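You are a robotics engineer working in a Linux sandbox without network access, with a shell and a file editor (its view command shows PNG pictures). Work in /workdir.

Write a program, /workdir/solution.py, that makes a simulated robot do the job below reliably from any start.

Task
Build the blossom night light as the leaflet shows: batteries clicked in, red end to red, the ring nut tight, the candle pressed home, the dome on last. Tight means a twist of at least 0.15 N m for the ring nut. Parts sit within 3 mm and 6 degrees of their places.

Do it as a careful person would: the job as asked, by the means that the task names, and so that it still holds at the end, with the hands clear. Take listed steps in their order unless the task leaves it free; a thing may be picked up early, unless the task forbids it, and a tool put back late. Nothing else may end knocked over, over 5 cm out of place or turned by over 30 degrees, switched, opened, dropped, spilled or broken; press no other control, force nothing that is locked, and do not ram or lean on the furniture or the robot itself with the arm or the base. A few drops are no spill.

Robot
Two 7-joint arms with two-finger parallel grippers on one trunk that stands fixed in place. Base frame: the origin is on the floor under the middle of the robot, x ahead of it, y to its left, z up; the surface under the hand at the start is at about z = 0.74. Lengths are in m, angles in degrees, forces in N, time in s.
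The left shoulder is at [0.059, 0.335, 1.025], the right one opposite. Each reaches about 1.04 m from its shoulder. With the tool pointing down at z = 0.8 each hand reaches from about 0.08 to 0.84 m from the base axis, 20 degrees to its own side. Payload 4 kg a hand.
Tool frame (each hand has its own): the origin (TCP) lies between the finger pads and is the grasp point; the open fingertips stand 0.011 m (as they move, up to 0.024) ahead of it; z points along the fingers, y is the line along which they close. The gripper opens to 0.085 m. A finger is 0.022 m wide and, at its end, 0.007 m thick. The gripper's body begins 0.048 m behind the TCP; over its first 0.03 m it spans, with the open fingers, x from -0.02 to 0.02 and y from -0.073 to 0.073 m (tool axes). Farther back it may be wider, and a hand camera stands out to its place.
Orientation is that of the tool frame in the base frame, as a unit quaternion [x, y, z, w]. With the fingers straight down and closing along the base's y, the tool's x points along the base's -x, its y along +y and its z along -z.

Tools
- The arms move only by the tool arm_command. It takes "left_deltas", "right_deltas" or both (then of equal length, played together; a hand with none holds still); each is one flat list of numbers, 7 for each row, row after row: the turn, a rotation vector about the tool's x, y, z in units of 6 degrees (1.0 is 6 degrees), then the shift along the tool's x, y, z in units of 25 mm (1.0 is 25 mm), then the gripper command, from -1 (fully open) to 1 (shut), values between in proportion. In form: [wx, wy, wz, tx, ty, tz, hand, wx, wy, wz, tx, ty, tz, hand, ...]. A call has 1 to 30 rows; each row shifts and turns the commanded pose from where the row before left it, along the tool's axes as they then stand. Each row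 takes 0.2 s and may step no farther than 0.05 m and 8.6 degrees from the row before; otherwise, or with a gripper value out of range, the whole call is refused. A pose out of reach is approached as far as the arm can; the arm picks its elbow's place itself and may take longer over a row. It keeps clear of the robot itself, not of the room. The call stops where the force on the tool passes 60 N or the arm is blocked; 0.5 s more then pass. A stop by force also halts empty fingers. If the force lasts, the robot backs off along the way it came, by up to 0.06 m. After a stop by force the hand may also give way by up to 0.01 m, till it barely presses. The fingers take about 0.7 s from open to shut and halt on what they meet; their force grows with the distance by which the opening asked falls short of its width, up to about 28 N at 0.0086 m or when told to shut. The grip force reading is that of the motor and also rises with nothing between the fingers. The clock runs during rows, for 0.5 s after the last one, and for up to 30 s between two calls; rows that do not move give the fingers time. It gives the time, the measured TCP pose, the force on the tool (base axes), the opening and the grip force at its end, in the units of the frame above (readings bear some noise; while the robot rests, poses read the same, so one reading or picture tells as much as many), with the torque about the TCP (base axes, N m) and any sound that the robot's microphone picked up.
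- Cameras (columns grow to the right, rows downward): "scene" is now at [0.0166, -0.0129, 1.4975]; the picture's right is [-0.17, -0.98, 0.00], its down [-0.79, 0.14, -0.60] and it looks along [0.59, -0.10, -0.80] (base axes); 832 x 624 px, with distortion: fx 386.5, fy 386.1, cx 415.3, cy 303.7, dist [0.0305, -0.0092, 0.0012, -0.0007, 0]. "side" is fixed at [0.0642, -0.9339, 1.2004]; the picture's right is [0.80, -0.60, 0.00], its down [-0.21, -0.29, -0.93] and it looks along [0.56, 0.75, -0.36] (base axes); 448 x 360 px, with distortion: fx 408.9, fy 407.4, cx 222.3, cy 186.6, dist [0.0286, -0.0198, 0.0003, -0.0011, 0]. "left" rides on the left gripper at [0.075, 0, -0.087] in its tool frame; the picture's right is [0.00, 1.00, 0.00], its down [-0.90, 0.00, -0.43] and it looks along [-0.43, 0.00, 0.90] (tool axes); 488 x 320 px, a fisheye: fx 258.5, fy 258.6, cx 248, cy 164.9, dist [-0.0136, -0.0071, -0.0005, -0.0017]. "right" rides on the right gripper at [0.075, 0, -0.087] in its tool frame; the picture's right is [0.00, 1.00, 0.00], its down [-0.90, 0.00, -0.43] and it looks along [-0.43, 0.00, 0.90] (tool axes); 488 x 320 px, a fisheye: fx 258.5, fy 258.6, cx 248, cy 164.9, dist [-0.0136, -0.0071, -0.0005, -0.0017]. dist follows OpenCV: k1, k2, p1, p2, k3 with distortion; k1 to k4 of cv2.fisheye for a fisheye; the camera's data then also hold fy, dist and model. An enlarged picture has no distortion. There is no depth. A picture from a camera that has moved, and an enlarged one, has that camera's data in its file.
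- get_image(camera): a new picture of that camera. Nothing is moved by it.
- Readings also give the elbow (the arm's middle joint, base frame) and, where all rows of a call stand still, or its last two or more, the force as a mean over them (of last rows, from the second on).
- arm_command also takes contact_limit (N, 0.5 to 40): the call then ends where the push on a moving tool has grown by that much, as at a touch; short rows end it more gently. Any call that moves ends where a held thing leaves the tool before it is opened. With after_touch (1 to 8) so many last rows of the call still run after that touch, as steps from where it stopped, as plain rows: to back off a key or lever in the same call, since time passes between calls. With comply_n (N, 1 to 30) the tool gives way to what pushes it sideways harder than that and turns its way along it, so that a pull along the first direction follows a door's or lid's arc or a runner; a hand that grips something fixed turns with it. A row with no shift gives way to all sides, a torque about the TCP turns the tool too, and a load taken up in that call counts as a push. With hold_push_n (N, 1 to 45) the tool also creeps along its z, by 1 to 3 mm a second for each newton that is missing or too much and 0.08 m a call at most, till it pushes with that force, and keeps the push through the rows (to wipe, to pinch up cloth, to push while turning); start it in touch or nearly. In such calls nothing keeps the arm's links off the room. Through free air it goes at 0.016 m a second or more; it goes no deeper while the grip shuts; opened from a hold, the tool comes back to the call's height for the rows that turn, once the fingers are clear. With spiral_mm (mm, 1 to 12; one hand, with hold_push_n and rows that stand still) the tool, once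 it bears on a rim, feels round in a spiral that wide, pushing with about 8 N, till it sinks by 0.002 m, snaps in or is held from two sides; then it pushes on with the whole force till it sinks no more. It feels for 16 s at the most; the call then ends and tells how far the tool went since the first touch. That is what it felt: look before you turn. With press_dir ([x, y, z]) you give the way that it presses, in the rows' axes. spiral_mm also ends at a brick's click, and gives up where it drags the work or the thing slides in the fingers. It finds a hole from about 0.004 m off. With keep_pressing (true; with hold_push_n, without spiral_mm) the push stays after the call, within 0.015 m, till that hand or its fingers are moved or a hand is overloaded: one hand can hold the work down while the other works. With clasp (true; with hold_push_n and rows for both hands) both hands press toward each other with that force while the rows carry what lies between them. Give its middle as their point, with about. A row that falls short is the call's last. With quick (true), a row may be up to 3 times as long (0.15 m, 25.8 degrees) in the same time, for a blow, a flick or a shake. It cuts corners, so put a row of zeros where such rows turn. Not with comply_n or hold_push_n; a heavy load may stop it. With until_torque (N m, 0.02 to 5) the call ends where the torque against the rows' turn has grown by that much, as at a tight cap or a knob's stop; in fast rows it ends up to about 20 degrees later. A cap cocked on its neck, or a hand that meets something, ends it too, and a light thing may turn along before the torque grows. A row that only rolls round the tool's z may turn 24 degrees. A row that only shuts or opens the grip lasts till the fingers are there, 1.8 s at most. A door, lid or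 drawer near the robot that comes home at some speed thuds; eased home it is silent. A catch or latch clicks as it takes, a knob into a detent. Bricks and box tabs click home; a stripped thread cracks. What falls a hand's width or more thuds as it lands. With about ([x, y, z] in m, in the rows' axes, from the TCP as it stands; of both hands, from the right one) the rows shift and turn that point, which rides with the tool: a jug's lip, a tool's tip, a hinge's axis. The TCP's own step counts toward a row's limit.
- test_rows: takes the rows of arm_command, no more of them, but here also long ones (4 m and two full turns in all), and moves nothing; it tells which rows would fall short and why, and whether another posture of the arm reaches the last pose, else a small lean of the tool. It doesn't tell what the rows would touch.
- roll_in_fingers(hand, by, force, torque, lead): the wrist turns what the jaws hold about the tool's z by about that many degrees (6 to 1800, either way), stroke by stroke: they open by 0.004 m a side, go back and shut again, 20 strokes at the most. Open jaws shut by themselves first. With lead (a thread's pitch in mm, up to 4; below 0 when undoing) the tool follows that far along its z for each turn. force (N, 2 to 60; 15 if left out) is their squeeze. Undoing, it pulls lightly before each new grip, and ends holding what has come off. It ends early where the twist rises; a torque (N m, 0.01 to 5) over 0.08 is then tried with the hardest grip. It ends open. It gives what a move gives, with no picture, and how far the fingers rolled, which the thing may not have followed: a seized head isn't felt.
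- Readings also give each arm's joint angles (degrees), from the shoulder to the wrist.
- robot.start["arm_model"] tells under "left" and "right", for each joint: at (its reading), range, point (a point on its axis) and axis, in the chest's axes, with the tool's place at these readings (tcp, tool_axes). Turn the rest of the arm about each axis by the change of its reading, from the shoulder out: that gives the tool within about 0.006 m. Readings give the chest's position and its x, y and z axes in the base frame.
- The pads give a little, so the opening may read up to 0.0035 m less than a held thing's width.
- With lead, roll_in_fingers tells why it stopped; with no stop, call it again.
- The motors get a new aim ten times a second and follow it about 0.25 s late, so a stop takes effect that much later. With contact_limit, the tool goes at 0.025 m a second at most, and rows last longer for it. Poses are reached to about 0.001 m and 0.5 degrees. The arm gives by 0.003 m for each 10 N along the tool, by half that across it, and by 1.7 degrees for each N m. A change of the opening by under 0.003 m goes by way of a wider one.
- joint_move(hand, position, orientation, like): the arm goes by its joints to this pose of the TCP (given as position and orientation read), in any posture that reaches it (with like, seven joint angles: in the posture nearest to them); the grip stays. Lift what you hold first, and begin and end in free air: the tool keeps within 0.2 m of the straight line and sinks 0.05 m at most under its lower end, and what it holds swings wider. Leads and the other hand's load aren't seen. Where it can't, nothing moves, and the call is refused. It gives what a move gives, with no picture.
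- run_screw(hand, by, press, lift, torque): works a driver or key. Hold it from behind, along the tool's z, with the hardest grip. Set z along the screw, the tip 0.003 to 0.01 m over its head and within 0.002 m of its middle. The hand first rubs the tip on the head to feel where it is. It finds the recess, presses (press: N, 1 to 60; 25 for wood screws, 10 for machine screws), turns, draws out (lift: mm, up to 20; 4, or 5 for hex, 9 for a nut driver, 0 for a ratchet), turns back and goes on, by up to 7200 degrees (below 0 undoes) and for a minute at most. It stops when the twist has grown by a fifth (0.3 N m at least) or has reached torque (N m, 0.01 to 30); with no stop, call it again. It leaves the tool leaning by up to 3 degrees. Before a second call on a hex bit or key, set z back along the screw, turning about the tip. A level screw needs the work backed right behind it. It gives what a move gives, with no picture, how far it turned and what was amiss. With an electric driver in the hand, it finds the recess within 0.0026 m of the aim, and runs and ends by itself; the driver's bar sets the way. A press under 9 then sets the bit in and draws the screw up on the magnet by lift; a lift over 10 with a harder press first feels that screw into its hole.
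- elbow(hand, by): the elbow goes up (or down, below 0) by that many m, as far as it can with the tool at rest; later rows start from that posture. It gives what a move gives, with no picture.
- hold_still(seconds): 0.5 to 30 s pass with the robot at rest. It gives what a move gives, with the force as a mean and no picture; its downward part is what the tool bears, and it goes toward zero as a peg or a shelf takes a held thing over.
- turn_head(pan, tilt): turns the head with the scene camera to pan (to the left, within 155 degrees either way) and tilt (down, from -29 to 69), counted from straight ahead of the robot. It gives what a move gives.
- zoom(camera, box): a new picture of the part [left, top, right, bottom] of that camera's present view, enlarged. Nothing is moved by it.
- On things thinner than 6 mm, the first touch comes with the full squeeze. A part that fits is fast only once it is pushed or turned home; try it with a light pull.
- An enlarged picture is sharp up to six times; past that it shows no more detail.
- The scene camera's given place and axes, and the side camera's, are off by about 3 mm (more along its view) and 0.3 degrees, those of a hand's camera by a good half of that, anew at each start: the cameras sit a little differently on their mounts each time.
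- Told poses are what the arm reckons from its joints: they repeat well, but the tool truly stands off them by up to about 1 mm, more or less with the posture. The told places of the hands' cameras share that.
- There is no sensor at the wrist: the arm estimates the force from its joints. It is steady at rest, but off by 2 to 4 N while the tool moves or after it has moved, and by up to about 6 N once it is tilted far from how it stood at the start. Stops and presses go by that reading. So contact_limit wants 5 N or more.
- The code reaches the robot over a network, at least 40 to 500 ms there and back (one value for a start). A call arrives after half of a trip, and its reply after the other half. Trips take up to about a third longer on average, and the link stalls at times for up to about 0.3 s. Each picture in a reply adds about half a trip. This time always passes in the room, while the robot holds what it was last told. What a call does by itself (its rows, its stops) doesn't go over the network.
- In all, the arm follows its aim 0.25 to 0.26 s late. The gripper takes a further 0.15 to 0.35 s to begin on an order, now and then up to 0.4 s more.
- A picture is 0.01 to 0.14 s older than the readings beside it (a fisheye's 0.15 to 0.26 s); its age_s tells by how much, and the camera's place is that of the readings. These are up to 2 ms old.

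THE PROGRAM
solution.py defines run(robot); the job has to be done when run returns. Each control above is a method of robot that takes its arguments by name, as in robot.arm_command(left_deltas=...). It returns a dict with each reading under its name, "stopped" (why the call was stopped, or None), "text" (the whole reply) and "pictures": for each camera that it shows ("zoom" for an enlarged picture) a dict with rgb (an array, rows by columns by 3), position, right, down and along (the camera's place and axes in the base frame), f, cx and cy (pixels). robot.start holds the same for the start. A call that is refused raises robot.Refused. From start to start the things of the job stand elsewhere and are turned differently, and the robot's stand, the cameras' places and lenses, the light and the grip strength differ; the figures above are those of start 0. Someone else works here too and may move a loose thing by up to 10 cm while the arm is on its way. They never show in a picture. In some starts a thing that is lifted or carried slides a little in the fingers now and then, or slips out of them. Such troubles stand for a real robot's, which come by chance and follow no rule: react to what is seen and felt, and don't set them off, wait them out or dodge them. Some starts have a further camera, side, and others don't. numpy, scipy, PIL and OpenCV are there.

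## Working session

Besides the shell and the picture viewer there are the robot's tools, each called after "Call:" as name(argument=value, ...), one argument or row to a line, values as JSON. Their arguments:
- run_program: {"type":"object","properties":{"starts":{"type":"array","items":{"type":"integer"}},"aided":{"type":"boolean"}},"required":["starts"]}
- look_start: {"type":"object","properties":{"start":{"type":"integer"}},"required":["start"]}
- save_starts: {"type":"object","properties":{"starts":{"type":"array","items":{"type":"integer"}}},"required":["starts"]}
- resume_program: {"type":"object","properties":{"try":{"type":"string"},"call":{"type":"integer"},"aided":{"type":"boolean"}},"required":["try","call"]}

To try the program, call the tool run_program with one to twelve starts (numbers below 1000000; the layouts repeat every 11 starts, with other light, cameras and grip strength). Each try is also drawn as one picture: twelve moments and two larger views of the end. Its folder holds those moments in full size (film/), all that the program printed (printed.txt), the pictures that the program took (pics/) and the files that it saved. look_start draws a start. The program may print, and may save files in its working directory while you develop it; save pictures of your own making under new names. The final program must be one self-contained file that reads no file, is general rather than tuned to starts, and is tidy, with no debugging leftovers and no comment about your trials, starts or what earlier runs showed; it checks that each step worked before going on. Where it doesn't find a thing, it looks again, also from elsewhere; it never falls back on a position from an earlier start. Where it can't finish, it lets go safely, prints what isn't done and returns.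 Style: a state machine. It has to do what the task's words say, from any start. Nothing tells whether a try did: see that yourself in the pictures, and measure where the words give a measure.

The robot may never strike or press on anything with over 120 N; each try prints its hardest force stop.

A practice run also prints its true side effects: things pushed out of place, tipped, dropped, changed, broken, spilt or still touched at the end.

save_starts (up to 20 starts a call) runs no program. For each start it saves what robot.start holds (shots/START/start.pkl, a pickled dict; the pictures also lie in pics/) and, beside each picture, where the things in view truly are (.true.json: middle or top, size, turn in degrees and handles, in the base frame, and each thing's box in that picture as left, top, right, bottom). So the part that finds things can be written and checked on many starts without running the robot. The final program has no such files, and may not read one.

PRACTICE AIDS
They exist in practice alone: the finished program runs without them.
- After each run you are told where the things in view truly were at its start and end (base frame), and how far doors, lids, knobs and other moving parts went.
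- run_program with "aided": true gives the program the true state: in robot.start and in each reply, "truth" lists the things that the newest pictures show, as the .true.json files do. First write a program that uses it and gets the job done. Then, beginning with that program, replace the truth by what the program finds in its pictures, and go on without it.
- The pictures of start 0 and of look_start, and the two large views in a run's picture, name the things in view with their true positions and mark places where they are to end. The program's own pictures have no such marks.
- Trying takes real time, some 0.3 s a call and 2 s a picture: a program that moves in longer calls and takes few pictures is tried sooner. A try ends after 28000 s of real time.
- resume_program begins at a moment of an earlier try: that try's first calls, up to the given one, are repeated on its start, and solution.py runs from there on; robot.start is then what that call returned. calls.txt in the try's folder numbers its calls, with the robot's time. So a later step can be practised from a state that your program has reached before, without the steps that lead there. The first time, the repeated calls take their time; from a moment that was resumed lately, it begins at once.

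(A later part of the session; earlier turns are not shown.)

```bash
cd /workdir; ls; wc -l src/*
```

```text
build.py
cases.py
col.py
dev.py
e1.py
e2.py
e3.py
e4.py
e5.py
e6.py
e_edit1.py
e_edit2.py
e_edit3.py
e_edit4.py
lay.py
lg.sh
lib.py
mont.py
mos.py
ov.py
pic.py
pics
pl.sh
runs
shots
solution.py
src
start0
sub.py
t1.py
t_b.py
t_col.py
t_hs.py
t_lamp.py
t_load.py
t_plan.py
t_rim.py
t_shape.py
t_show.py
t_sur.py
t_sur2.py
t_x.py
v
  111 src/a_geom.py
   88 src/b_shapes.py
  234 src/c_vision.py
  240 src/d_find.py
  129 src/e_room.py
  265 src/f_robot.py
  165 src/g_plan.py
  268 src/h_bench.py
  441 src/i_job.py
 1941 total
```

```bash
cd /workdir; cat src/a_geom.py src/b_shapes.py; cat build.py ov.py
```

```text
"""Builds the blossom night light with a two-armed robot.

The head camera finds the parts, the hand cameras measure each one before it is gripped, while it is held and after
it is let go, and a small planner picks the hand, the grip and, where needed, a stop on the way. Lengths are in
metres and angles in degrees, in the robot's base frame, unless a name says otherwise.
"""
import enum
import functools
import itertools
from dataclasses import dataclass, field

import cv2
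import numpy as np
from scipy import ndimage, optimize
from scipy.spatial.transform import Rotation

# ---------------------------------------------------------------------------------------------------- geometry

MM = 0.001
TABLE = 0.74
X, Y, Z = np.eye(3)


def vec(*values):
    return np.array(values, float)


def norm(v):
    return float(np.dot(v, v)) ** 0.5


def cross(a, b):
    return vec(a[1] * b[2] - a[2] * b[1], a[2] * b[0] - a[0] * b[2], a[0] * b[1] - a[1] * b[0])


def unit(v):
    return np.asarray(v, float) / max(norm(v), 1e-12)


def flat(v):
    return vec(v[0], v[1], 0)


def level(v, height):
    return vec(v[0], v[1], height)


def wrap(angle, period=360):
    return (angle + period / 2) % period - period / 2


def heading(v):
    return float(np.degrees(np.arctan2(v[1], v[0])))


def toward(angle):
    return vec(np.cos(np.radians(angle)), np.sin(np.radians(angle)), 0)


def between(a, b):
    return float(np.degrees(np.arctan2(norm(cross(a, b)), np.dot(a, b))))


def turn(axis, angle):
    return cv2.Rodrigues(unit(axis) * np.radians(angle))[0]


def swing(a, b):
    """The least rotation that takes direction a to direction b."""
    axis = cross(a, b)
    return turn(axis if norm(axis) > 1e-9 else X, between(a, b))


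@dataclass
class Pose:
    p: np.ndarray
    R: np.ndarray = field(default_factory=lambda: np.eye(3))

    def __matmul__(self, other):
        return Pose(self.p + self.R @ other.p, self.R @ other.R)

    def __call__(self, points):
        return np.asarray(points, float) @ self.R.T + self.p

    def __add__(self, shift):
        return Pose(self.p + shift, self.R)

    def inverse(self):
        return Pose(-self.R.T @ self.p, self.R.T)

    def turned(self, rotation, pivot=None):
        pivot = self.p if pivot is None else pivot
        return Pose(pivot + rotation @ (self.p - pivot), rotation @ self.R)

    @property
    def axis(self):
        return self.R[:, 2]

    @property
    def yaw(self):
        return heading(self.R[:, 0])

    @property
    def tilt(self):
        return between(self.axis, Z)


def upright(position, yaw=0.0):
    return Pose(np.asarray(position, float), turn(Z, yaw))


# ------------------------------------------------------------------------------------------------------ shapes
# Each thing is drawn as coloured convex pieces in its own frame: the origin under its foot and z along its axis.
# A battery's z runs from its middle to its red end. The base's y points at its red plates.

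RIM_TOP = 30 * MM
POST_TOP = 64 * MM
DECK_TOP = 10 * MM
RACK_TOP = 18 * MM
REST_TOP = 6 * MM
PICK_DEPTH = 10 * MM
SOCKET_FLOOR = 8 * MM
KEY = vec(0, -30, 0) * MM
SWITCH = vec(0, -88, 0) * MM
HOLDERS = [vec(x, 0, 21) * MM for x in (-36, 36)]
LEAF_HOLES = [toward(a) * 54 * MM + Z * DECK_TOP for a in (0, 90, 180, 270)]
BLOSSOM_HOLES = [toward(a) * 50.5 * MM + Z * DECK_TOP for a in (45, 135, 225, 315)]
DECK_HOLES = LEAF_HOLES + BLOSSOM_HOLES
DECK_PATTERN = ['leaf'] * 4 + ['pink', 'yellow', 'pink', 'yellow']
RACK_HOLES = [vec(x, y, 0) * MM + Z * RACK_TOP for x in (-96, -32, 32, 96) for y in (-34, 34)]
HOLES = {'deck': np.array(DECK_HOLES), 'rack': np.array(RACK_HOLES)}


def lathe(*profile, at=(0, 0), sides=20):
    """Points of a round body from (height, radius) pairs in mm."""
    ring = [toward(a) for a in np.arange(sides) * 360 / sides]
    return np.array([d * r + vec(*at, h) for h, r in profile for d in ring]) * MM


def block(xs, ys, zs):
    return np.array(list(itertools.product(xs, ys, zs)), float) * MM


def tube(colour, inner, outer, low, high, sides=12):
    angles = np.arange(sides + 1) * 360 / sides
    return [(colour, np.array([toward(a) * r + Z * h for a in pair for r in (inner, outer) for h in (low, high)]) * MM)
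            for pair in zip(angles, angles[1:])]


def blade(angle, *profile):
    """Points of one leaf from (height, radius, half width) triples in mm."""
    return np.array([turn(Z, angle) @ vec(r, s * w, h) for h, r, w in profile for s in (-1, 1)]) * MM


def pits(holes):
    return [('pit', lathe((0, 2.9), sides=12) + hole) for hole in holes]


def stem(length):
    return [('green', lathe((0, 1.3), (1.5, 2.4), (length, 2.4), sides=8)),
            ('green', lathe((10.5, 5.4), (12.5, 5.4), (15, 2.4), sides=12))]


def blossom(colour):
    return stem(33) + [('green', lathe((32, 2.4), (38.5, 5.5), sides=8)),
                       (colour, lathe((40, 6), (43, 14), (45.3, 17.7), (48, 20.3))),
                       (colour, lathe((44, 10), (50.5, 14.5)))]


OUTER_LEAF = (23.2, 1.1, 1.1), (28, 4.5, 4.5), (32.5, 8, 6.7), (33.7, 11, 0), (36.3, 12, 5), (40.7, 16.5, 0)
INNER_LEAF = (23, 1, 1.5), (29.3, 2.6, 4.7), (34.4, 4.3, 6.1), (35.8, 9.4, 0), (39.6, 7.6, 4.3), (44, 10.4, 0)
DECK_MARKS = pits(DECK_HOLES) + [('gold', lathe((10, 5.5), at=(0, -30), sides=12))]
KNOB = [('walnut', lathe((131, 8), (139, 13), (150, 13), (155, 10)))]
SHAPES = {
    'pink': blossom('pink'),
    'yellow': blossom('gold'),
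    'leaf': stem(25) + [('green', blade(a, *OUTER_LEAF)) for a in (0, 120, 240)]
    + [('green', blade(a, *INNER_LEAF)) for a in (60, 180, 300)],
    'battery': [('dark', lathe((-25, 7), (10, 7), sides=12)), ('red', lathe((10, 7), (24, 7), sides=12))],
    'nut': tube('gold', 9.7, 16, 0, 11),
    'candle': [('cream', lathe((12, 10.5), (62, 10.5))), ('flame', lathe((63, 1.5), (69, 3.4), (76, 2.8), (85, 0.3)))],
    'deck': [('lime', lathe((0, 75), (10, 75), sides=48))],
    'deck marks': DECK_MARKS,
    'rack marks': pits(RACK_HOLES),
    'base': [('wood', lathe((0, 90), (30, 90), sides=48))],
    'base marks': [('red', block((x - 10, x + 10), (25.7, 28.1), (16, 26.3))) for x in (-36, 36)]
    + [('slate', block((x - 10, x + 10), (-26, 25), (14,))) for x in (-36, 36)],
    'lamp': [('wood', lathe((0, 90), (30, 90), sides=48)), ('lime', lathe((30, 75), (40, 75), sides=48))],
    'lamp marks': [(colour, points + Z * RIM_TOP) for colour, points in DECK_MARKS],
    'post': [('gold', lathe((14, 10), (64, 10))), ('gold', lathe((14, 4), (43, 4), at=(0, -30)))],
    'knob': KNOB,
    'dome': KNOB + tube('gold', 78, 81, 0, 4, sides=24),
    'rack': [('pine', block((-118, 118), (-56, 56), (0, 18)))],
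    'rest': [('pine', block((-115, 115), (-37.5, 37.5), (0, 6)))],
    'leaflet': [('paper', vec([0, 210, 5], [0, -210, 5], [185, -210, 265], [185, 210, 265]) * MM)],
}
PICKS = ('leaf', 'pink', 'yellow')


import glob,sys
def source(dev=None):
    s=''.join(open(f).read() for f in sorted(glob.glob('/workdir/src/[a-y]_*.py')))
    return s+(open(dev).read() if dev else '')
if __name__=='__main__':
    open('/workdir/solution.py','w').write(source(sys.argv[1] if len(sys.argv)>1 else None))


# ---- development overlay
import re as _re, pickle as _pk, time as _time, traceback as _tb
HITCHES = 2
SKIP = {}
_LOG = open('log.txt', 'w', buffering=1)
_S = {'truth': [], 'call': 0, 'pic': 0, 't': 0, 'all': {}}
def log(*a): print(*a, file=_LOG)
def fv(v, k=1000, d=1): return '[' + ' '.join(f'{x*k:.{d}f}' for x in v) + ']'
_NAME = {'pink': 'blossom pick', 'yellow': 'blossom pick', 'leaf': 'leaf pick', 'battery': 'battery', 'nut': 'ring nut', 'candle': 'electric candle', 'deck': 'deck', 'dome': 'dome', 'base': 'lamp base'}
_MID = {'pink': 25.5, 'yellow': 25.5, 'leaf': 22, 'battery': 0, 'nut': 5.5, 'candle': 42.5, 'deck': 11, 'dome': 77.5, 'base': 32}
def versus(kind, pose, truth=None):
    c = pose(Z * _MID[kind] * MM)
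    s = f'{kind} {fv(c)} y{pose.yaw:.1f} t{pose.tilt:.1f} h{heading(pose.axis):.0f}'
    ts = [t for t in (truth or _S['truth']) if t['name'] == _NAME[kind]]
    if ts:
        t = min(ts, key=lambda t: norm(np.array(t['centre']) - c))
        s += f" ERR {fv(c - t['centre'])} true y{t['yaw']:.0f} t{t['tilt']}"
    return s
class Spy:
    def __init__(s, robot): s._r = robot; s.start = robot.start; s.Refused = robot.Refused
    def __getattr__(s, name):
        f = getattr(s._r, name)
        def call(**k):
            r = f(**k); _S['call'] += 1
            if 'truth' in r and r.get('pictures'): _S['truth'] = r['truth']
            if r.get('pictures'):
                _S['pic'] += 1; log(f"  #{_S['call']} pic {k.get('camera')}")
            elif 'time' in r:
                _S['t'] = r['time']
                h = 'left' if 'left_deltas' in k else 'right'
                p = Pose(np.array(r[h + '_position']), Rotation.from_quat(r[h + '_orientation']).as_matrix())
                o = {a: b for a, b in k.items() if 'deltas' not in a and a != 'press_dir'}
                n = len(k.get(h + '_deltas', [])) // 7
                extra = ' '.join(l for l in r['text'].split('\n') if (l.split(':')[0].strip() not in r or 'heard' in l) and l.strip())
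                extra = _re.sub(r'stopped in row (\d+) \(\w+ hand\): ', r'STOP\1 ', extra); extra = _re.sub(r'; the commanded pose (is now the measured one|now lies on[^.]*\.?)', '', extra).replace('the force on the tool changed by as much as was asked', 'touch')[:200]
                o = ' '.join(f'{a[:4]}{b}' for a, b in o.items())
                arm = _S['job'].arms[h == 'right'] if 'job' in _S else None
                log(f"  #{_S['call']} {r['time']:.0f}s {h[0]}{n} {fv(p.p)} f{heading(p.R[:,0]):.0f} l{between(p.axis,-Z):.0f} op{r[h+'_opening']*1000:.1f} F{fv(r[h+'_ft_force'],1,0)} j7 {r[h+'_joint angles'][6]:.0f}/{arm.side*arm.roll_at(p) if arm else 0:.0f} {o} {extra or r['stopped'] or ''}")
            return r
        return call
def _after(cls, name, report):
    f = getattr(cls, name)
    def g(self, *a, **k):
        t0 = _time.process_time(); r = f(self, *a, **k)
        try: report(self, r, _time.process_time() - t0, *a)
        except Exception: log(_tb.format_exc())
        return r
    setattr(cls, name, g)
def _show(j, p, thing):
    if p is None: return f'NO PLAN {thing.kind} {fv(thing.pose.p)}'
    put = j.frames[p.place.frame] @ p.put
    return f'plan {thing.kind} {fv(thing.pose.p, d=0)} t{thing.pose.tilt:.0f} {p.arm.name} c{p.cost:.1f} w{p.grasp.width*1000:.0f} take f{heading(p.take.R[:,0]):.0f} l{between(p.take.axis,-Z):.0f} -> {p.place.frame} {p.place.slot or ""} f{heading(put.R[:,0]):.0f} l{between(put.axis,-Z):.0f}'
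_DUMP = open('cases.pkl', 'wb')
def _dump(what, **k): _pk.dump(dict(what=what, **k), _DUMP); _DUMP.flush()
def inhand(arm):
    ts = [t for t in _S['truth'] if t['name'] == _NAME[arm.held.kind]]
    if not ts: return ''
    t = min(ts, key=lambda t: norm(np.array(t['centre']) - arm.pose.p))
    return 'TRUEin ' + fv(arm.pose.inverse()(t['centre']))
_look = Camera.look
def _lk(self, *a):
    v = _look(self, *a)
    j = _S['job']; P = lambda p: p and (p.p, p.R); arm = {a.name: a for a in j.arms}.get(self.name)
    v.call = _S['call']
    _dump('view', call=v.call, cam=self.name, pose=P(v.pose), f=v.focal, c=v.centre, balance=self.balance, hidden=v.hidden, truth=_S['truth'], tool=P(v.mount), opening=arm and arm.opening,
          held=arm and arm.held and (arm.held.kind, P(arm.held.pose), arm.held.point, arm.held.width), lamp=P(j.lamp), boards={k: P(p) for k, p in j.boards.items()},
          fitted={k: (t.kind, P(t.pose)) for k, t in j.fitted.items()}, loose=[(t.kind, P(t.pose)) for t in j.loose], why=[f.name for f in _tb.extract_stack()][-6:-1],
          arms={k: x for k, x in j.readings.items() if k.startswith(('left_', 'right_'))}, point=a[0])
    if self.name == 'scene':
        for t in _S['truth']: _S['all'][(t['name'], *np.round(t['centre'], 2))] = t
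    return v
Camera.look = _lk
_ov = Bench.overview
def _ovw(self): _S['all'] = {}; return _ov(self)
Bench.overview = _ovw
_after(Bench, 'survey', lambda j, r, dt, *a: log(f'survey {dt:.0f}s boards', {k: (fv(p.p), round(p.yaw, 1)) for k, p in j.boards.items()}, *['\n   ' + versus(t.kind, t.pose, list(_S['all'].values())) + f' s{t.score:.2f}' for t in j.loose + [Thing('base', j.lamp)]]))
_after(Camera, 'calibrate', lambda c, r, dt, s, *a: log('calib', c.name, fv(c.error.p), fv(np.degrees(cv2.Rodrigues(c.error.R)[0].ravel()), 1, 2), [len(x[1]) for x in s], 'place', fv(r.p), round(r.yaw, 1), 'balance', c.balance))
_after(Bench, 'measure', lambda j, r, dt, arm, t, h: log(f'measure {dt:.0f}s', versus(t.kind, t.pose)))
_after(Bench, 'watch_lamp', lambda j, r, dt, *a: log(f'lamp {dt:.0f}s', versus('base', j.lamp), '|', versus('deck', j.lamp + Z * RIM_TOP) if 'deck' in j.fitted else ''))
_after(Bench, 'glance_at_lamp', lambda j, r, dt, *a: log(f'glance {dt:.0f}s', versus('base', j.lamp)))
_after(Bench, 'watch_rack', lambda j, r, dt, *a: log('rack', fv(j.boards['rack'].p), round(j.boards['rack'].yaw, 1)))
_after(Bench, 'watch_load', lambda j, r, dt, arm, *a: log(f'load {r is not None}', versus(arm.held.kind, arm.pose @ arm.held.pose), 'in', fv(arm.held.pose(Z * _MID[arm.held.kind] * MM)), fv(arm.held.pose.axis[:2], 57.3), inhand(arm)))
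_after(Job, 'plan_for', lambda j, r, dt, t, *a: log(_show(j, r, t), f'{dt:.0f}s'))
_after(Job, 'sits', lambda j, r, dt, v, t, *a: log('sits', r, versus(t.kind, j.lamp @ t.pose)))
_fit = fit
def fit(matches, *a, **k):
    r = _fit(matches, *a, **k)
    if matches[0].pixels >= 96 and _S.get('job') and _S['job'].head and matches[0].view.pose.p[2] < 1.4: log(f'    fit {matches[0].kind} {r[1]:.2f}')
    return r
for _n in ('prepare', 'fit_battery', 'fit_deck', 'fit_nut', 'tighten', 'fit_candle', 'fit_leaf', 'fit_blossom', 'inspect', 'fit_dome', 'recover', 'finish'):
    def _mk(n, f):
        def g(self):
            log(f"=== {n} at {_S['t']:.0f}s call {_S['call']}")
            try: return f(self)
            except Exception as e:
                log('!!!', repr(e)); 
                if not isinstance(e, Hitch): log(_tb.format_exc())
                raise
        return g
    setattr(Job, _n, _mk(_n, getattr(Job, _n)))
def run(robot):
    j = _S['job'] = Job(Spy(robot))
    j.MAX_HITCHES = HITCHES
    for name, state in SKIP.items(): setattr(j, name, lambda state=state: getattr(State, state))
    j.run()
    print('robot time', round(_S['t']), 'calls', _S['call'], 'pics', _S['pic'])
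```

```bash
cd /workdir; cat src/c_vision.py src/d_find.py
```

```text
# ------------------------------------------------------------------------------------------------------ vision

# Hue and saturation ranges, in a picture balanced so that the table is grey.
COLOURS = {
    'pink': (-34, -2, 0.22, 0.75), 'red': (-4, 9, 0.52, 2), 'walnut': (9, 25, 0.24, 0.92), 'pine': (25, 35, 0.26, 0.57),
    'gold': (34, 52, 0.47, 2), 'lime': (66, 125, 0.16, 2), 'green': (70, 125, 0.22, 2), 'cream': (18, 52, 0.1, 0.34),
    'flame': (28, 44, 0.57, 2), 'paper': (-40, 45, 0.045, 0.16), 'wood': (-15, 26, 0.11, 0.92),
}


def ramp(value, width):
    return np.clip(value / width + 0.5, 0, 1)


def blur(image, sigma):
    return cv2.GaussianBlur(image, (0, 0), sigma)


class View:
    """A colour-balanced picture without distortion. Its pose has x to the right, y down and z along the view."""

    def __init__(self, rgb, pose, focal, centre):
        self.rgb, self.pose, self.focal, self.centre = rgb, pose, focal, np.asarray(centre, float)
        self.size = rgb.shape[1::-1]
        self.masks = {}
        self.hidden = []

    @property
    def matrix(self):
        return vec([self.focal, 0, self.centre[0]], [0, self.focal, self.centre[1]], [0, 0, 1]) @ self.pose.R.T

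    def project(self, points):
        local = (np.asarray(points) - self.pose.p) @ self.pose.R
        return self.focal * local[..., :2] / np.maximum(local[..., 2:], MM) + self.centre

    def ray(self, pixel):
        return unit(self.pose.R @ vec(*(np.asarray(pixel) - self.centre), self.focal))

    def at_height(self, pixel, height):
        ray = self.ray(pixel)
        return self.pose.p + ray * (height - self.pose.p[2]) / ray[2]

    def shows(self, points, margin=0):
        pixels = self.project(points)
        return np.all((pixels > margin) & (pixels < np.array(self.size) - margin), axis=-1)

    def redrawn(self, rotation, focal, centre, size):
        """The same picture as another camera at the same place would take it; black where nothing is seen."""
        other = View(np.zeros((size[1], size[0], 3), np.float32), Pose(self.pose.p, rotation), focal, centre)
        source = blur(self.rgb, 0.5 * self.focal / focal) if self.focal > 1.3 * focal else self.rgb
        other.hidden = self.hidden
        other.rgb = cv2.warpPerspective(source, other.matrix @ np.linalg.inv(self.matrix), tuple(size))
        return other

    def patch(self, point, radius, pixels):
        """A square view aimed at a point."""
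        sight = point - self.pose.p
        return self.redrawn(swing(self.pose.axis, sight) @ self.pose.R, pixels / 2 * norm(sight) / radius,
                            [(pixels - 1) / 2] * 2, (pixels, pixels))

    def overhead(self, middle, half, step):
        """The level plane through a point as a map with x up and y to the left."""
        size = (int(2 * half[1] / step), int(2 * half[0] / step))
        offset = (middle - self.pose.p) / step
        centre = (np.array(size) - 1) / 2 + vec(offset[1], offset[0])
        return self.redrawn(np.column_stack([-Y, -X, -Z]), -offset[2], centre, size)

    def mask(self, colour):
        """How well each pixel fits a colour, from 0 to 1."""
        if not self.masks:
            hue, saturation, value = cv2.split(cv2.cvtColor(blur(self.rgb, 0.7), cv2.COLOR_RGB2HSV))
            seen = cv2.erode((self.rgb.max(2) > 0).astype(np.float32), np.ones((5, 5)))
            self.masks = {'hue': (hue + 90) % 360 - 90, 'saturation': saturation * value / (value + 0.004),
                          'value': value, 'seen': seen}
        if colour not in self.masks:
            self.masks[colour] = self.classify(colour).astype(np.float32) * self.masks['seen']
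        return self.masks[colour]

    def classify(self, colour):
        hue, saturation, value = (self.masks[name] for name in ('hue', 'saturation', 'value'))
        if colour == 'grey':
            return ramp(0.09 - saturation, 0.04) * (1 - self.mask('dark'))
        if colour == 'slate':
            return ramp(0.085 - saturation, 0.04)
        if colour == 'dark':
            return ramp(0.5 - self.shade(40 * MM), 0.15) * ramp(0.35 - saturation, 0.15)
        if colour == 'pit':
            return ramp(0.68 - self.shade(9 * MM), 0.25)
        low, high, pale, vivid = COLOURS[colour]
        softness = min(0.07, pale)
        if colour == 'green':
            # A pick's green is deeper or bluer than the deck's, which turns yellower where shade deepens it.
            pale = np.maximum(0.48 - 0.02 * (hue - 80), pale)
        in_hue = ramp(np.minimum(hue - low, high - hue), 3)
        return in_hue * ramp(np.minimum(saturation - pale, vivid - saturation), softness)

    def shade(self, width):
        """Each pixel's brightness as a share of that around it, for dark spots up to a width."""
        size = int(width * self.focal * max(-self.pose.axis[2], 0.6) / max(self.pose.p[2] - TABLE - 0.03, 0.08)) | 1
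        value = self.masks['value']
        return value / (cv2.morphologyEx(blur(value, 1), cv2.MORPH_CLOSE, np.ones((size, size))) + 1e-3)

    def blobs(self, colour, least, most, skip=None):
        """Pixel centres of the patches of a colour whose area on the table is in a range (mm²), largest first."""
        mask = (self.mask(colour) > 0.5) & ~self.outline(self.hidden)
        mask = cv2.morphologyEx((mask if skip is None else mask & ~skip).astype(np.uint8), cv2.MORPH_CLOSE,
                                np.ones((3, 3)))
        _, _, stats, centres = cv2.connectedComponentsWithStats(mask)
        areas = stats[1:, cv2.CC_STAT_AREA] * ((self.pose.p[2] - TABLE) / self.focal / MM) ** 2
        return [centres[i + 1] for i in np.argsort(-areas) if least <= areas[i] <= most]

    def outline(self, pieces, grow=0):
        """The pixels covered by convex pieces, each given as points in the room."""
        canvas = np.zeros(self.size[::-1], np.uint8)
        for points in pieces:
            cv2.fillConvexPoly(canvas, cv2.convexHull(self.project(points).round().astype(np.int32)), 1)
        return cv2.dilate(canvas, np.ones((2 * grow + 1,) * 2)) > 0


def pieces_of(kind, pose):
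    return [pose(points) for _, points in SHAPES[kind]]


def hull_of(kind, pose, only=None):
    """The pieces of a thing, or only those of one colour, made a little larger."""
    return [np.vstack([pose(points) + d * 2 * MM for d in (X, -X, Y, -Y)])
            for colour, points in SHAPES[kind] if only in (None, colour)]


def stitched(views):
    """One overhead map of the table from several views out of the same place."""
    maps = [view.overhead(vec(0.63, -0.05, TABLE), (0.45, 0.68), MM) for view in views]
    for other in maps[1:]:
        seen = cv2.erode((other.rgb.max(2) > 0).astype(np.uint8), np.ones((5, 5))) > 0
        maps[0].rgb[seen] = other.rgb[seen]
    return maps[0]


def filled(mask, gap):
    """A soft mask with its narrow gaps and its holes closed."""
    disc = cv2.getStructuringElement(cv2.MORPH_ELLIPSE, (gap, gap))
    solid = ndimage.binary_fill_holes(cv2.morphologyEx((mask > 0.5).astype(np.uint8), cv2.MORPH_CLOSE, disc))
    return np.maximum(mask, cv2.erode(solid.astype(np.float32), np.ones((3, 3))))


class Match:
    """Compares the drawing of a thing with the colours in one view. It ignores what hidden pieces cover and, where
    other things are behind it, their colours."""

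    def __init__(self, kind, view, pose, margin=12 * MM, pixels=96, hidden=(), behind=()):
        self.pieces = SHAPES[kind]
        self.colours = sorted({colour for colour, _ in self.pieces})
        self.points = np.vstack([points for _, points in self.pieces])
        self.ends = np.cumsum([0] + [len(points) for _, points in self.pieces])
        self.middles = np.array([points.mean(0) for _, points in self.pieces])
        middle = (self.points.min(0) + self.points.max(0)) / 2
        radius = np.linalg.norm(self.points - middle, axis=1).max() + margin
        self.view = view.patch(pose(middle), radius, 2 * pixels)
        self.step = radius / pixels * 2
        self.kind, self.pixels = kind, pixels
        masks = [self.view.mask(colour) for colour in self.colours]
        if kind not in ('nut', 'dome'):
            masks = [mask if colour in ('green', 'pit') else filled(mask, 7) for colour, mask in zip(self.colours, masks)]
        seen = self.view.mask('seen') * ~self.view.outline([*hidden, *view.hidden], 2)
        alike = [[piece for thing in behind for piece in hull_of(thing.kind, thing.pose, colour)] for colour in self.colours]
        self.seen = self.shrink(np.dstack([seen * ~self.view.outline(pieces, 2) for pieces in alike]))
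        self.observed = self.shrink(np.dstack(masks)) * self.seen

    def shrink(self, image):
        small = cv2.resize(image.astype(np.float32), (self.pixels,) * 2, interpolation=cv2.INTER_AREA)
        return small.reshape(self.pixels, self.pixels, -1)

    def draw(self, pose):
        corners = (self.view.project(pose(self.points)) * 16).round().clip(-1e6, 1e6).astype(np.int32)
        canvas = np.zeros((2 * self.pixels, 2 * self.pixels, len(self.colours)), np.uint8)
        for i in np.argsort(-np.linalg.norm(pose(self.middles) - self.view.pose.p, axis=1)):
            paint = [255 * (colour == self.pieces[i][0]) for colour in self.colours]
            cv2.fillConvexPoly(canvas, cv2.convexHull(corners[self.ends[i]:self.ends[i + 1]]), paint, cv2.LINE_8, 4)
        return self.shrink(canvas) / 255 * self.seen

    def misfit(self, pose, sigma):
        return blur(self.draw(pose) - self.observed, sigma).ravel()

    def doubt(self, pose, sigma):
        """The misfit that is to be expected from an outline that is off by a third of a millimetre."""
        edges = np.gradient(blur(self.draw(pose), sigma), axis=(0, 1))
        return norm(np.ravel(edges)) * 0.25 * MM / self.step

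    def score(self, pose):
        """1 where the drawing covers its colours and nothing else, 0 where it is beside them."""
        drawn = self.draw(pose)
        near = cv2.dilate(drawn.max(2), np.ones((7, 7)))[..., None]
        return float(np.minimum(drawn, self.observed).sum() / (np.maximum(drawn, self.observed * near).sum() + 1))


def shifts(*directions):
    """Freedoms of a fit: shifts, each as long as it is uncertain."""
    return [(np.asarray(d, float), np.zeros(3)) for d in directions]


def turns(*axes):
    """Freedoms of a fit: turns about axes, each as long (degrees) as it is uncertain."""
    return [(np.zeros(3), np.radians(a)) for a in axes]


def fit(matches, pose, freedoms, pivot=None, sigmas=(4, 4, 2, 2, 1, 1, 1)):
    """Moves a pose within its freedoms until its drawing lies on the pictures. Returns the pose and its score."""
    moves, spins = (np.array(part) for part in zip(*freedoms))
    pivot = pose.p if pivot is None else pivot
    lever = np.linalg.norm(pose(matches[0].points) - pivot, axis=1).max()
    probes = matches[0].step / (np.linalg.norm(moves, axis=1) + lever * np.linalg.norm(spins, axis=1))

    def moved(amounts):
        return pose.turned(cv2.Rodrigues(amounts @ spins)[0], pivot) + amounts @ moves

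    def misfit(amounts, sigma):
        return np.concatenate([match.misfit(moved(amounts), sigma) for match in matches] + [doubt * amounts])

    amounts = np.zeros(len(freedoms))
    for sigma in sigmas:
        doubt = max(match.doubt(moved(amounts), sigma) for match in matches) + 0.1
        error = misfit(amounts, sigma)
        slopes = np.array([(misfit(amounts + probe, sigma) - misfit(amounts - probe, sigma)) / (2 * probe.sum())
                           for probe in np.diag(probes * max(0.6, sigma / 2))])
        step = -np.linalg.solve(slopes @ slopes.T, slopes @ error)
        amounts = min((amounts + k * step for k in (0, 0.5, 1, 1.7)), key=lambda a: norm(misfit(a, sigma)))
    return moved(amounts), float(np.mean([match.score(moved(amounts)) for match in matches]))


def sliding(reach=20 * MM, yaw=0):
    """Freedoms of a thing that stays on its support."""
    return shifts(X * reach, Y * reach) + (turns(Z * yaw) if yaw else [])


# ---------------------------------------------------------------------------------------------- finding things

@dataclass(eq=False)
class Thing:
    kind: str
    pose: Pose
    score: float = 1.0

    @property
    def lying(self):
        return self.pose.tilt > 30

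    @property
    def middle(self):
        return self.pose(Z * MARKS[self.kind].height) if self.kind in MARKS else self.pose.p


@dataclass
class Mark:
    """The patch of colour that gives a loose part away, and how the part lies when it is on its side."""
    colour: str
    least: float
    height: float
    lean: float = 0.0


MARKS = {
    'pink': Mark('pink', 150, 46 * MM, 70), 'yellow': Mark('gold', 150, 46 * MM, 70),
    'nut': Mark('gold', 150, 6 * MM), 'battery': Mark('red', 50, 17 * MM, 90),
    'leaf': Mark('green', 150, 28 * MM, 74), 'candle': Mark('flame', 25, 72 * MM, 90),
}
WANTED = {'pink': 2, 'yellow': 2, 'nut': 1, 'battery': 2, 'leaf': 4, 'candle': 1}


def support_height(point, fixtures):
    """Height of the surface under a point."""
    for kind, half, top in (('rack', (118, 56), RACK_TOP), ('rest', (115, 37.5), REST_TOP)):
        if kind in fixtures and np.all(np.abs(fixtures[kind].inverse()(point)[:2]) < vec(*half) * MM):
            return TABLE + top
    if 'deck' in fixtures and norm(flat(point - fixtures['deck'].p)) < 75 * MM:
        return fixtures['deck'].p[2] + DECK_TOP
    if 'base' in fixtures and norm(flat(point - fixtures['base'].p)) < 90 * MM:
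        return TABLE + (RIM_TOP if norm(flat(point - fixtures['base'].p)) > 61 * MM else 14 * MM)
    return TABLE


def guesses(kind, view, pixel, fixtures):
    """Poses in which a loose part would show its mark at a pixel."""
    mark = MARKS[kind]
    points = np.vstack([points for _, points in SHAPES[kind]])
    spins = (0, 30, 60, 90) if kind == 'leaf' else (0,)
    rotations = [] if kind == 'battery' else [turn(Z, spin) for spin in spins]
    if mark.lean:
        rotations += [turn(Z, a) @ turn(Y, mark.lean) @ turn(Z, spin) for a in range(0, 360, 20) for spin in spins[::2]]
    floors = {support_height(view.at_height(pixel, TABLE + h * MM), fixtures) for h in range(0, 100, 8)}
    for rotation, floor in itertools.product(rotations, floors):
        height = floor - (points @ rotation.T)[:, 2].min()
        if rotation[2, 2] > 0.99 and kind == 'candle':
            height = TABLE + SOCKET_FLOOR
        elif rotation[2, 2] > 0.99 and kind in PICKS and floor >= TABLE + RACK_TOP:
            height -= PICK_DEPTH
        centre = rotation @ Z * mark.height
        place = view.at_height(pixel, height + centre[2]) - centre
        if len(floors) == 1 or any(support_height(place + d * 8 * MM, fixtures) == floor for d in (X, -X, Y, -Y)):
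            yield Pose(place, rotation)


def resting_freedoms(kind, pose):
    if pose.tilt > 30:
        return sliding(yaw=30) + (turns(pose.axis * 60) if kind == 'leaf' else [])
    return sliding(yaw=60 if kind == 'leaf' else 0)


def identify(kind, views, overhead, pixel, fixtures):
    """The best reading of the patch of colour at a pixel of an overhead map as a part of this kind."""
    poses = list(guesses(kind, overhead, pixel, fixtures))
    if not poses:
        return Thing(kind, Pose(np.zeros(3)), 0)
    wide = [Match(kind, view, poses[0], margin=45 * MM) for view in views]
    poses.sort(key=lambda pose: -sum(match.score(pose) for match in wide))
    found = []
    for pose in [pose for pose in poses if pose.tilt < 30][:2] + [pose for pose in poses if pose.tilt > 30][:2]:
        matches = [Match(kind, view, pose, pixels=64) for view in views]
        pivot = pose(Z * MARKS[kind].height)
        found.append(Thing(kind, *fit(matches, pose, resting_freedoms(kind, pose), pivot, (3, 2, 1, 1))))
        if found[-1].score > 0.8:
            break
    return max(found, key=lambda thing: thing.score - 0.05 * thing.lying)


def find_loose(view, fixtures, table, known=()):
    """The loose parts in an overhead map, besides the known things."""
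    found = []
    skip = view.outline([piece for thing in known for piece in pieces_of(thing.kind, thing.pose)], 3) | ~table
    for kinds in (('pink',), ('candle',), ('yellow', 'nut'), ('battery',), ('leaf',)):
        mark = MARKS[kinds[0]]
        for _ in range(2):
            fresh = []
            for pixel in view.blobs(mark.colour, mark.least, 6000, skip):
                thing = max((identify(kind, [view], view, pixel, fixtures) for kind in kinds), key=lambda t: t.score)
                if thing.score > 0.42 and is_free_standing(thing, fixtures) and all(
                        norm(thing.middle - other.middle) > 12 * MM for other in found + fresh):
                    fresh.append(thing)
            found += fresh
            skip |= view.outline([piece for thing in fresh for piece in pieces_of(thing.kind, thing.pose)], 3)
            if not fresh:
                break
    return sorted(found, key=lambda thing: -thing.score)


def measure_loose(thing, views, fixtures):
    """A part's pose from close views of where it was last seen, and how well it fits them."""
    mark = MARKS[thing.kind]
    overhead = views[-1].overhead(thing.middle, (0.06, 0.06), 0.4 * MM)
    pixels = sorted(overhead.blobs(mark.colour, mark.least, 9000), key=lambda p: norm(p - np.array(overhead.size) / 2))
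    found = [identify(thing.kind, views, overhead, pixel, fixtures) for pixel in pixels[:3]]
    found = [t for t in found if t.score > 0.4 and is_free_standing(t, fixtures)]
    if not found:
        return thing.pose, 0
    best = max(found, key=lambda t: t.score - 6 * norm(t.middle - thing.middle))
    matches = [Match(best.kind, view, best.pose, 8 * MM, 128) for view in views]
    freedoms = resting_freedoms(best.kind, best.pose)
    if best.kind in PICKS and not best.lying:
        freedoms += turns(X * 3, Y * 3)
    resting = fit(matches, best.pose, freedoms, best.middle, (3, 2, 1, 1, 1))
    propped = fit(matches, resting[0], freedoms + shifts(Z * 5 * MM) + turns(X * 8, Y * 8), best.middle, (3, 2, 1, 1, 1))
    return propped if propped[1] > resting[1] + (0.03 if best.lying and best.kind in PICKS else 0.1) else resting


def is_free_standing(thing, fixtures):
    """False for what is only printed on the leaflet or is a fitting of the base."""
    if 'leaflet' in fixtures:
        x, y, _ = fixtures['leaflet'].inverse()(thing.pose.p)
        if x > 8 * MM and abs(y) < 210 * MM:
            return False
    return True


def table_grid(step):
    """Points on the part of the table where things can be."""
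    return vec(*itertools.product(np.arange(0.3, 0.85, step), np.arange(-0.5, 0.46, step), [TABLE]))


def table_area(view):
    """The pixels of an overhead map that show the table and what stands on it."""
    grey = cv2.morphologyEx((view.mask('grey') > 0.5).astype(np.uint8), cv2.MORPH_OPEN, np.ones((9, 9)))
    contours, _ = cv2.findContours(grey, cv2.RETR_EXTERNAL, cv2.CHAIN_APPROX_SIMPLE)
    area = np.zeros_like(grey)
    cv2.fillConvexPoly(area, cv2.convexHull(max(contours, key=cv2.contourArea)), 1)
    return area > 0


def find_leaflet(view, table):
    paper = cv2.morphologyEx((blur(view.mask('paper'), 2) > 0.6).astype(np.uint8) * table, cv2.MORPH_OPEN,
                             np.ones((13, 13)))
    contours, _ = cv2.findContours(paper, cv2.RETR_EXTERNAL, cv2.CHAIN_APPROX_NONE)
    if not contours or cv2.contourArea(cv2.convexHull(max(contours, key=cv2.contourArea))) < 20000:
        return None
    edge = np.array([view.at_height(pixel, TABLE) for pixel in max(contours, key=cv2.contourArea)[::5, 0]])
    front = edge[edge[:, 0] < edge[:, 0].min() + 50 * MM]
    pose = upright(vec(np.median(front[:, 0]), (front[:, 1].min() + front[:, 1].max()) / 2, TABLE))
    return fit([Match('leaflet', view, pose, pixels=200)], pose, sliding(50 * MM, 20))[0]


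def find_boards(view, table):
    boards = {}
    for pixel in view.blobs('pine', 8000, 60000, ~table):
        _, labels = cv2.connectedComponents((view.mask('pine') > 0.5).astype(np.uint8))
        rows, columns = np.nonzero(labels)
        label = labels[rows, columns][np.argmin(np.hypot(columns - pixel[0], rows - pixel[1]))]
        corners = cv2.boxPoints(cv2.minAreaRect(np.argwhere(labels == label)[:, ::-1].astype(np.float32)))
        corners = np.array([view.at_height(corner, TABLE + REST_TOP) for corner in corners])
        short, long = sorted((corners[1] - corners[0], corners[2] - corners[1]), key=norm)
        kind = 'rack' if norm(short) > 100 * MM else 'rest'
        pose = upright(level(corners.mean(0), TABLE), wrap(heading(long) - 90, 180) + 90)
        pose, score = fit([Match(kind, view, pose, 20 * MM, 128)], pose, sliding(yaw=10))
        if score > 0.6:
            boards.setdefault(kind, pose)
    return boards


def find_ring(view, colour, table, inner, outer, height):
    """The middle of the place in an overhead map where a colour best covers a level ring."""
    scale = view.focal / (view.pose.p[2] - height)
    offsets = np.arange(-int(outer * scale), int(outer * scale) + 1)
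    radius = np.hypot(offsets, offsets[:, None]) / scale
    cover = cv2.filter2D(view.mask(colour) * table, -1, ((radius > inner) & (radius < outer)).astype(np.float32))
    return view.at_height(cv2.minMaxLoc(cover)[3], height)


def find_deck(view, table):
    middle = find_ring(view, 'lime', table, 20 * MM, 75 * MM, TABLE + DECK_TOP)
    return locate('deck', [view], upright(level(middle, TABLE)), 180)[0]


def locate(kind, views, pose, spread, hidden=()):
    """The pose of the base, the lamp, the deck or the rack near a given one, or None, and how well its small marks
    show. Its outline tells where it is, and the marks tell its yaw within a spread."""
    outlines = [Match(kind, view, pose, 30 * MM, 160, hidden) for view in views]
    pose, score = fit(outlines, pose, sliding(yaw=10 * (kind == 'rack')), sigmas=(8, 8, 5, 3, 2, 1))
    if score < 0.65:
        return None, 0
    marks = [Match(kind + ' marks', view, pose, 15 * MM, 200, hidden) for view in views]
    starts = [pose.turned(turn(Z, a)) for a in np.arange(-spread, spread + 1, 5)]
    pose = min(starts, key=lambda start: sum(norm(match.misfit(start, 3)) for match in marks))
    pose, _ = fit(marks + outlines * (kind != 'rack'), pose, sliding(yaw=20), sigmas=(5, 3, 2, 1, 1))
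    return pose, max(match.score(pose) for match in marks)


def hole_pixels(view, holes):
    """Which of the holes show as clean dark spots near where they are expected, and the pixels of their middles."""
    found = {}
    for i, hole in enumerate(holes):
        if view.shows(hole, 12):
            spot = view.overhead(hole, (9 * MM, 9 * MM), 0.2 * MM)
            value = blur(spot.rgb.max(2), 1)
            rim = np.median(np.concatenate([value[0], value[-1], value[:, 0], value[:, -1]]))
            count, _, stats, centres = cv2.connectedComponentsWithStats((value < 0.68 * rim).astype(np.uint8))
            round_ones = [k for k in range(1, count) if 22 <= stats[k, 2:4].min() and stats[k, 2:4].max() <= 35
                          and stats[k, 4] > 0.68 * stats[k, 2] * stats[k, 3]]
            if len(round_ones) == 1 and not spot.outline(view.hidden).any():
                found[i] = view.project(spot.at_height(centres[round_ones[0]], hole[2]))
    return list(found), np.array(list(found.values())).reshape(-1, 2)


def find_dome(view, table):
    """The dome is a walnut knob high over a thin brass ring that lies on the bare table."""
    on_table = view.mask('grey') + blur(view.mask('grey'), 12) > 0.4
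    brass = cv2.dilate(view.mask('gold') + view.mask('cream') + view.mask('pine'), np.ones((7, 7))) * on_table
    found = []
    for pixel in view.blobs('walnut', 400, 4000):
        pose = upright(level(view.at_height(pixel, TABLE + 143 * MM), TABLE))
        if view.shows(pose.p) and table[tuple(view.project(pose.p).astype(int)[::-1])]:
            pose, score = fit([Match('dome', view, pose, pixels=200)], pose, sliding())
            ring = view.project(pose(lathe((2, 80), sides=60))).astype(np.float32)
            found.append((score + np.mean(cv2.remap(brass, ring[:, :1], ring[:, 1:], cv2.INTER_LINEAR) > 0.5), pose))
    score, pose = max(found, key=lambda entry: entry[0], default=(0, None))
    return pose if score > 0.6 else None
```

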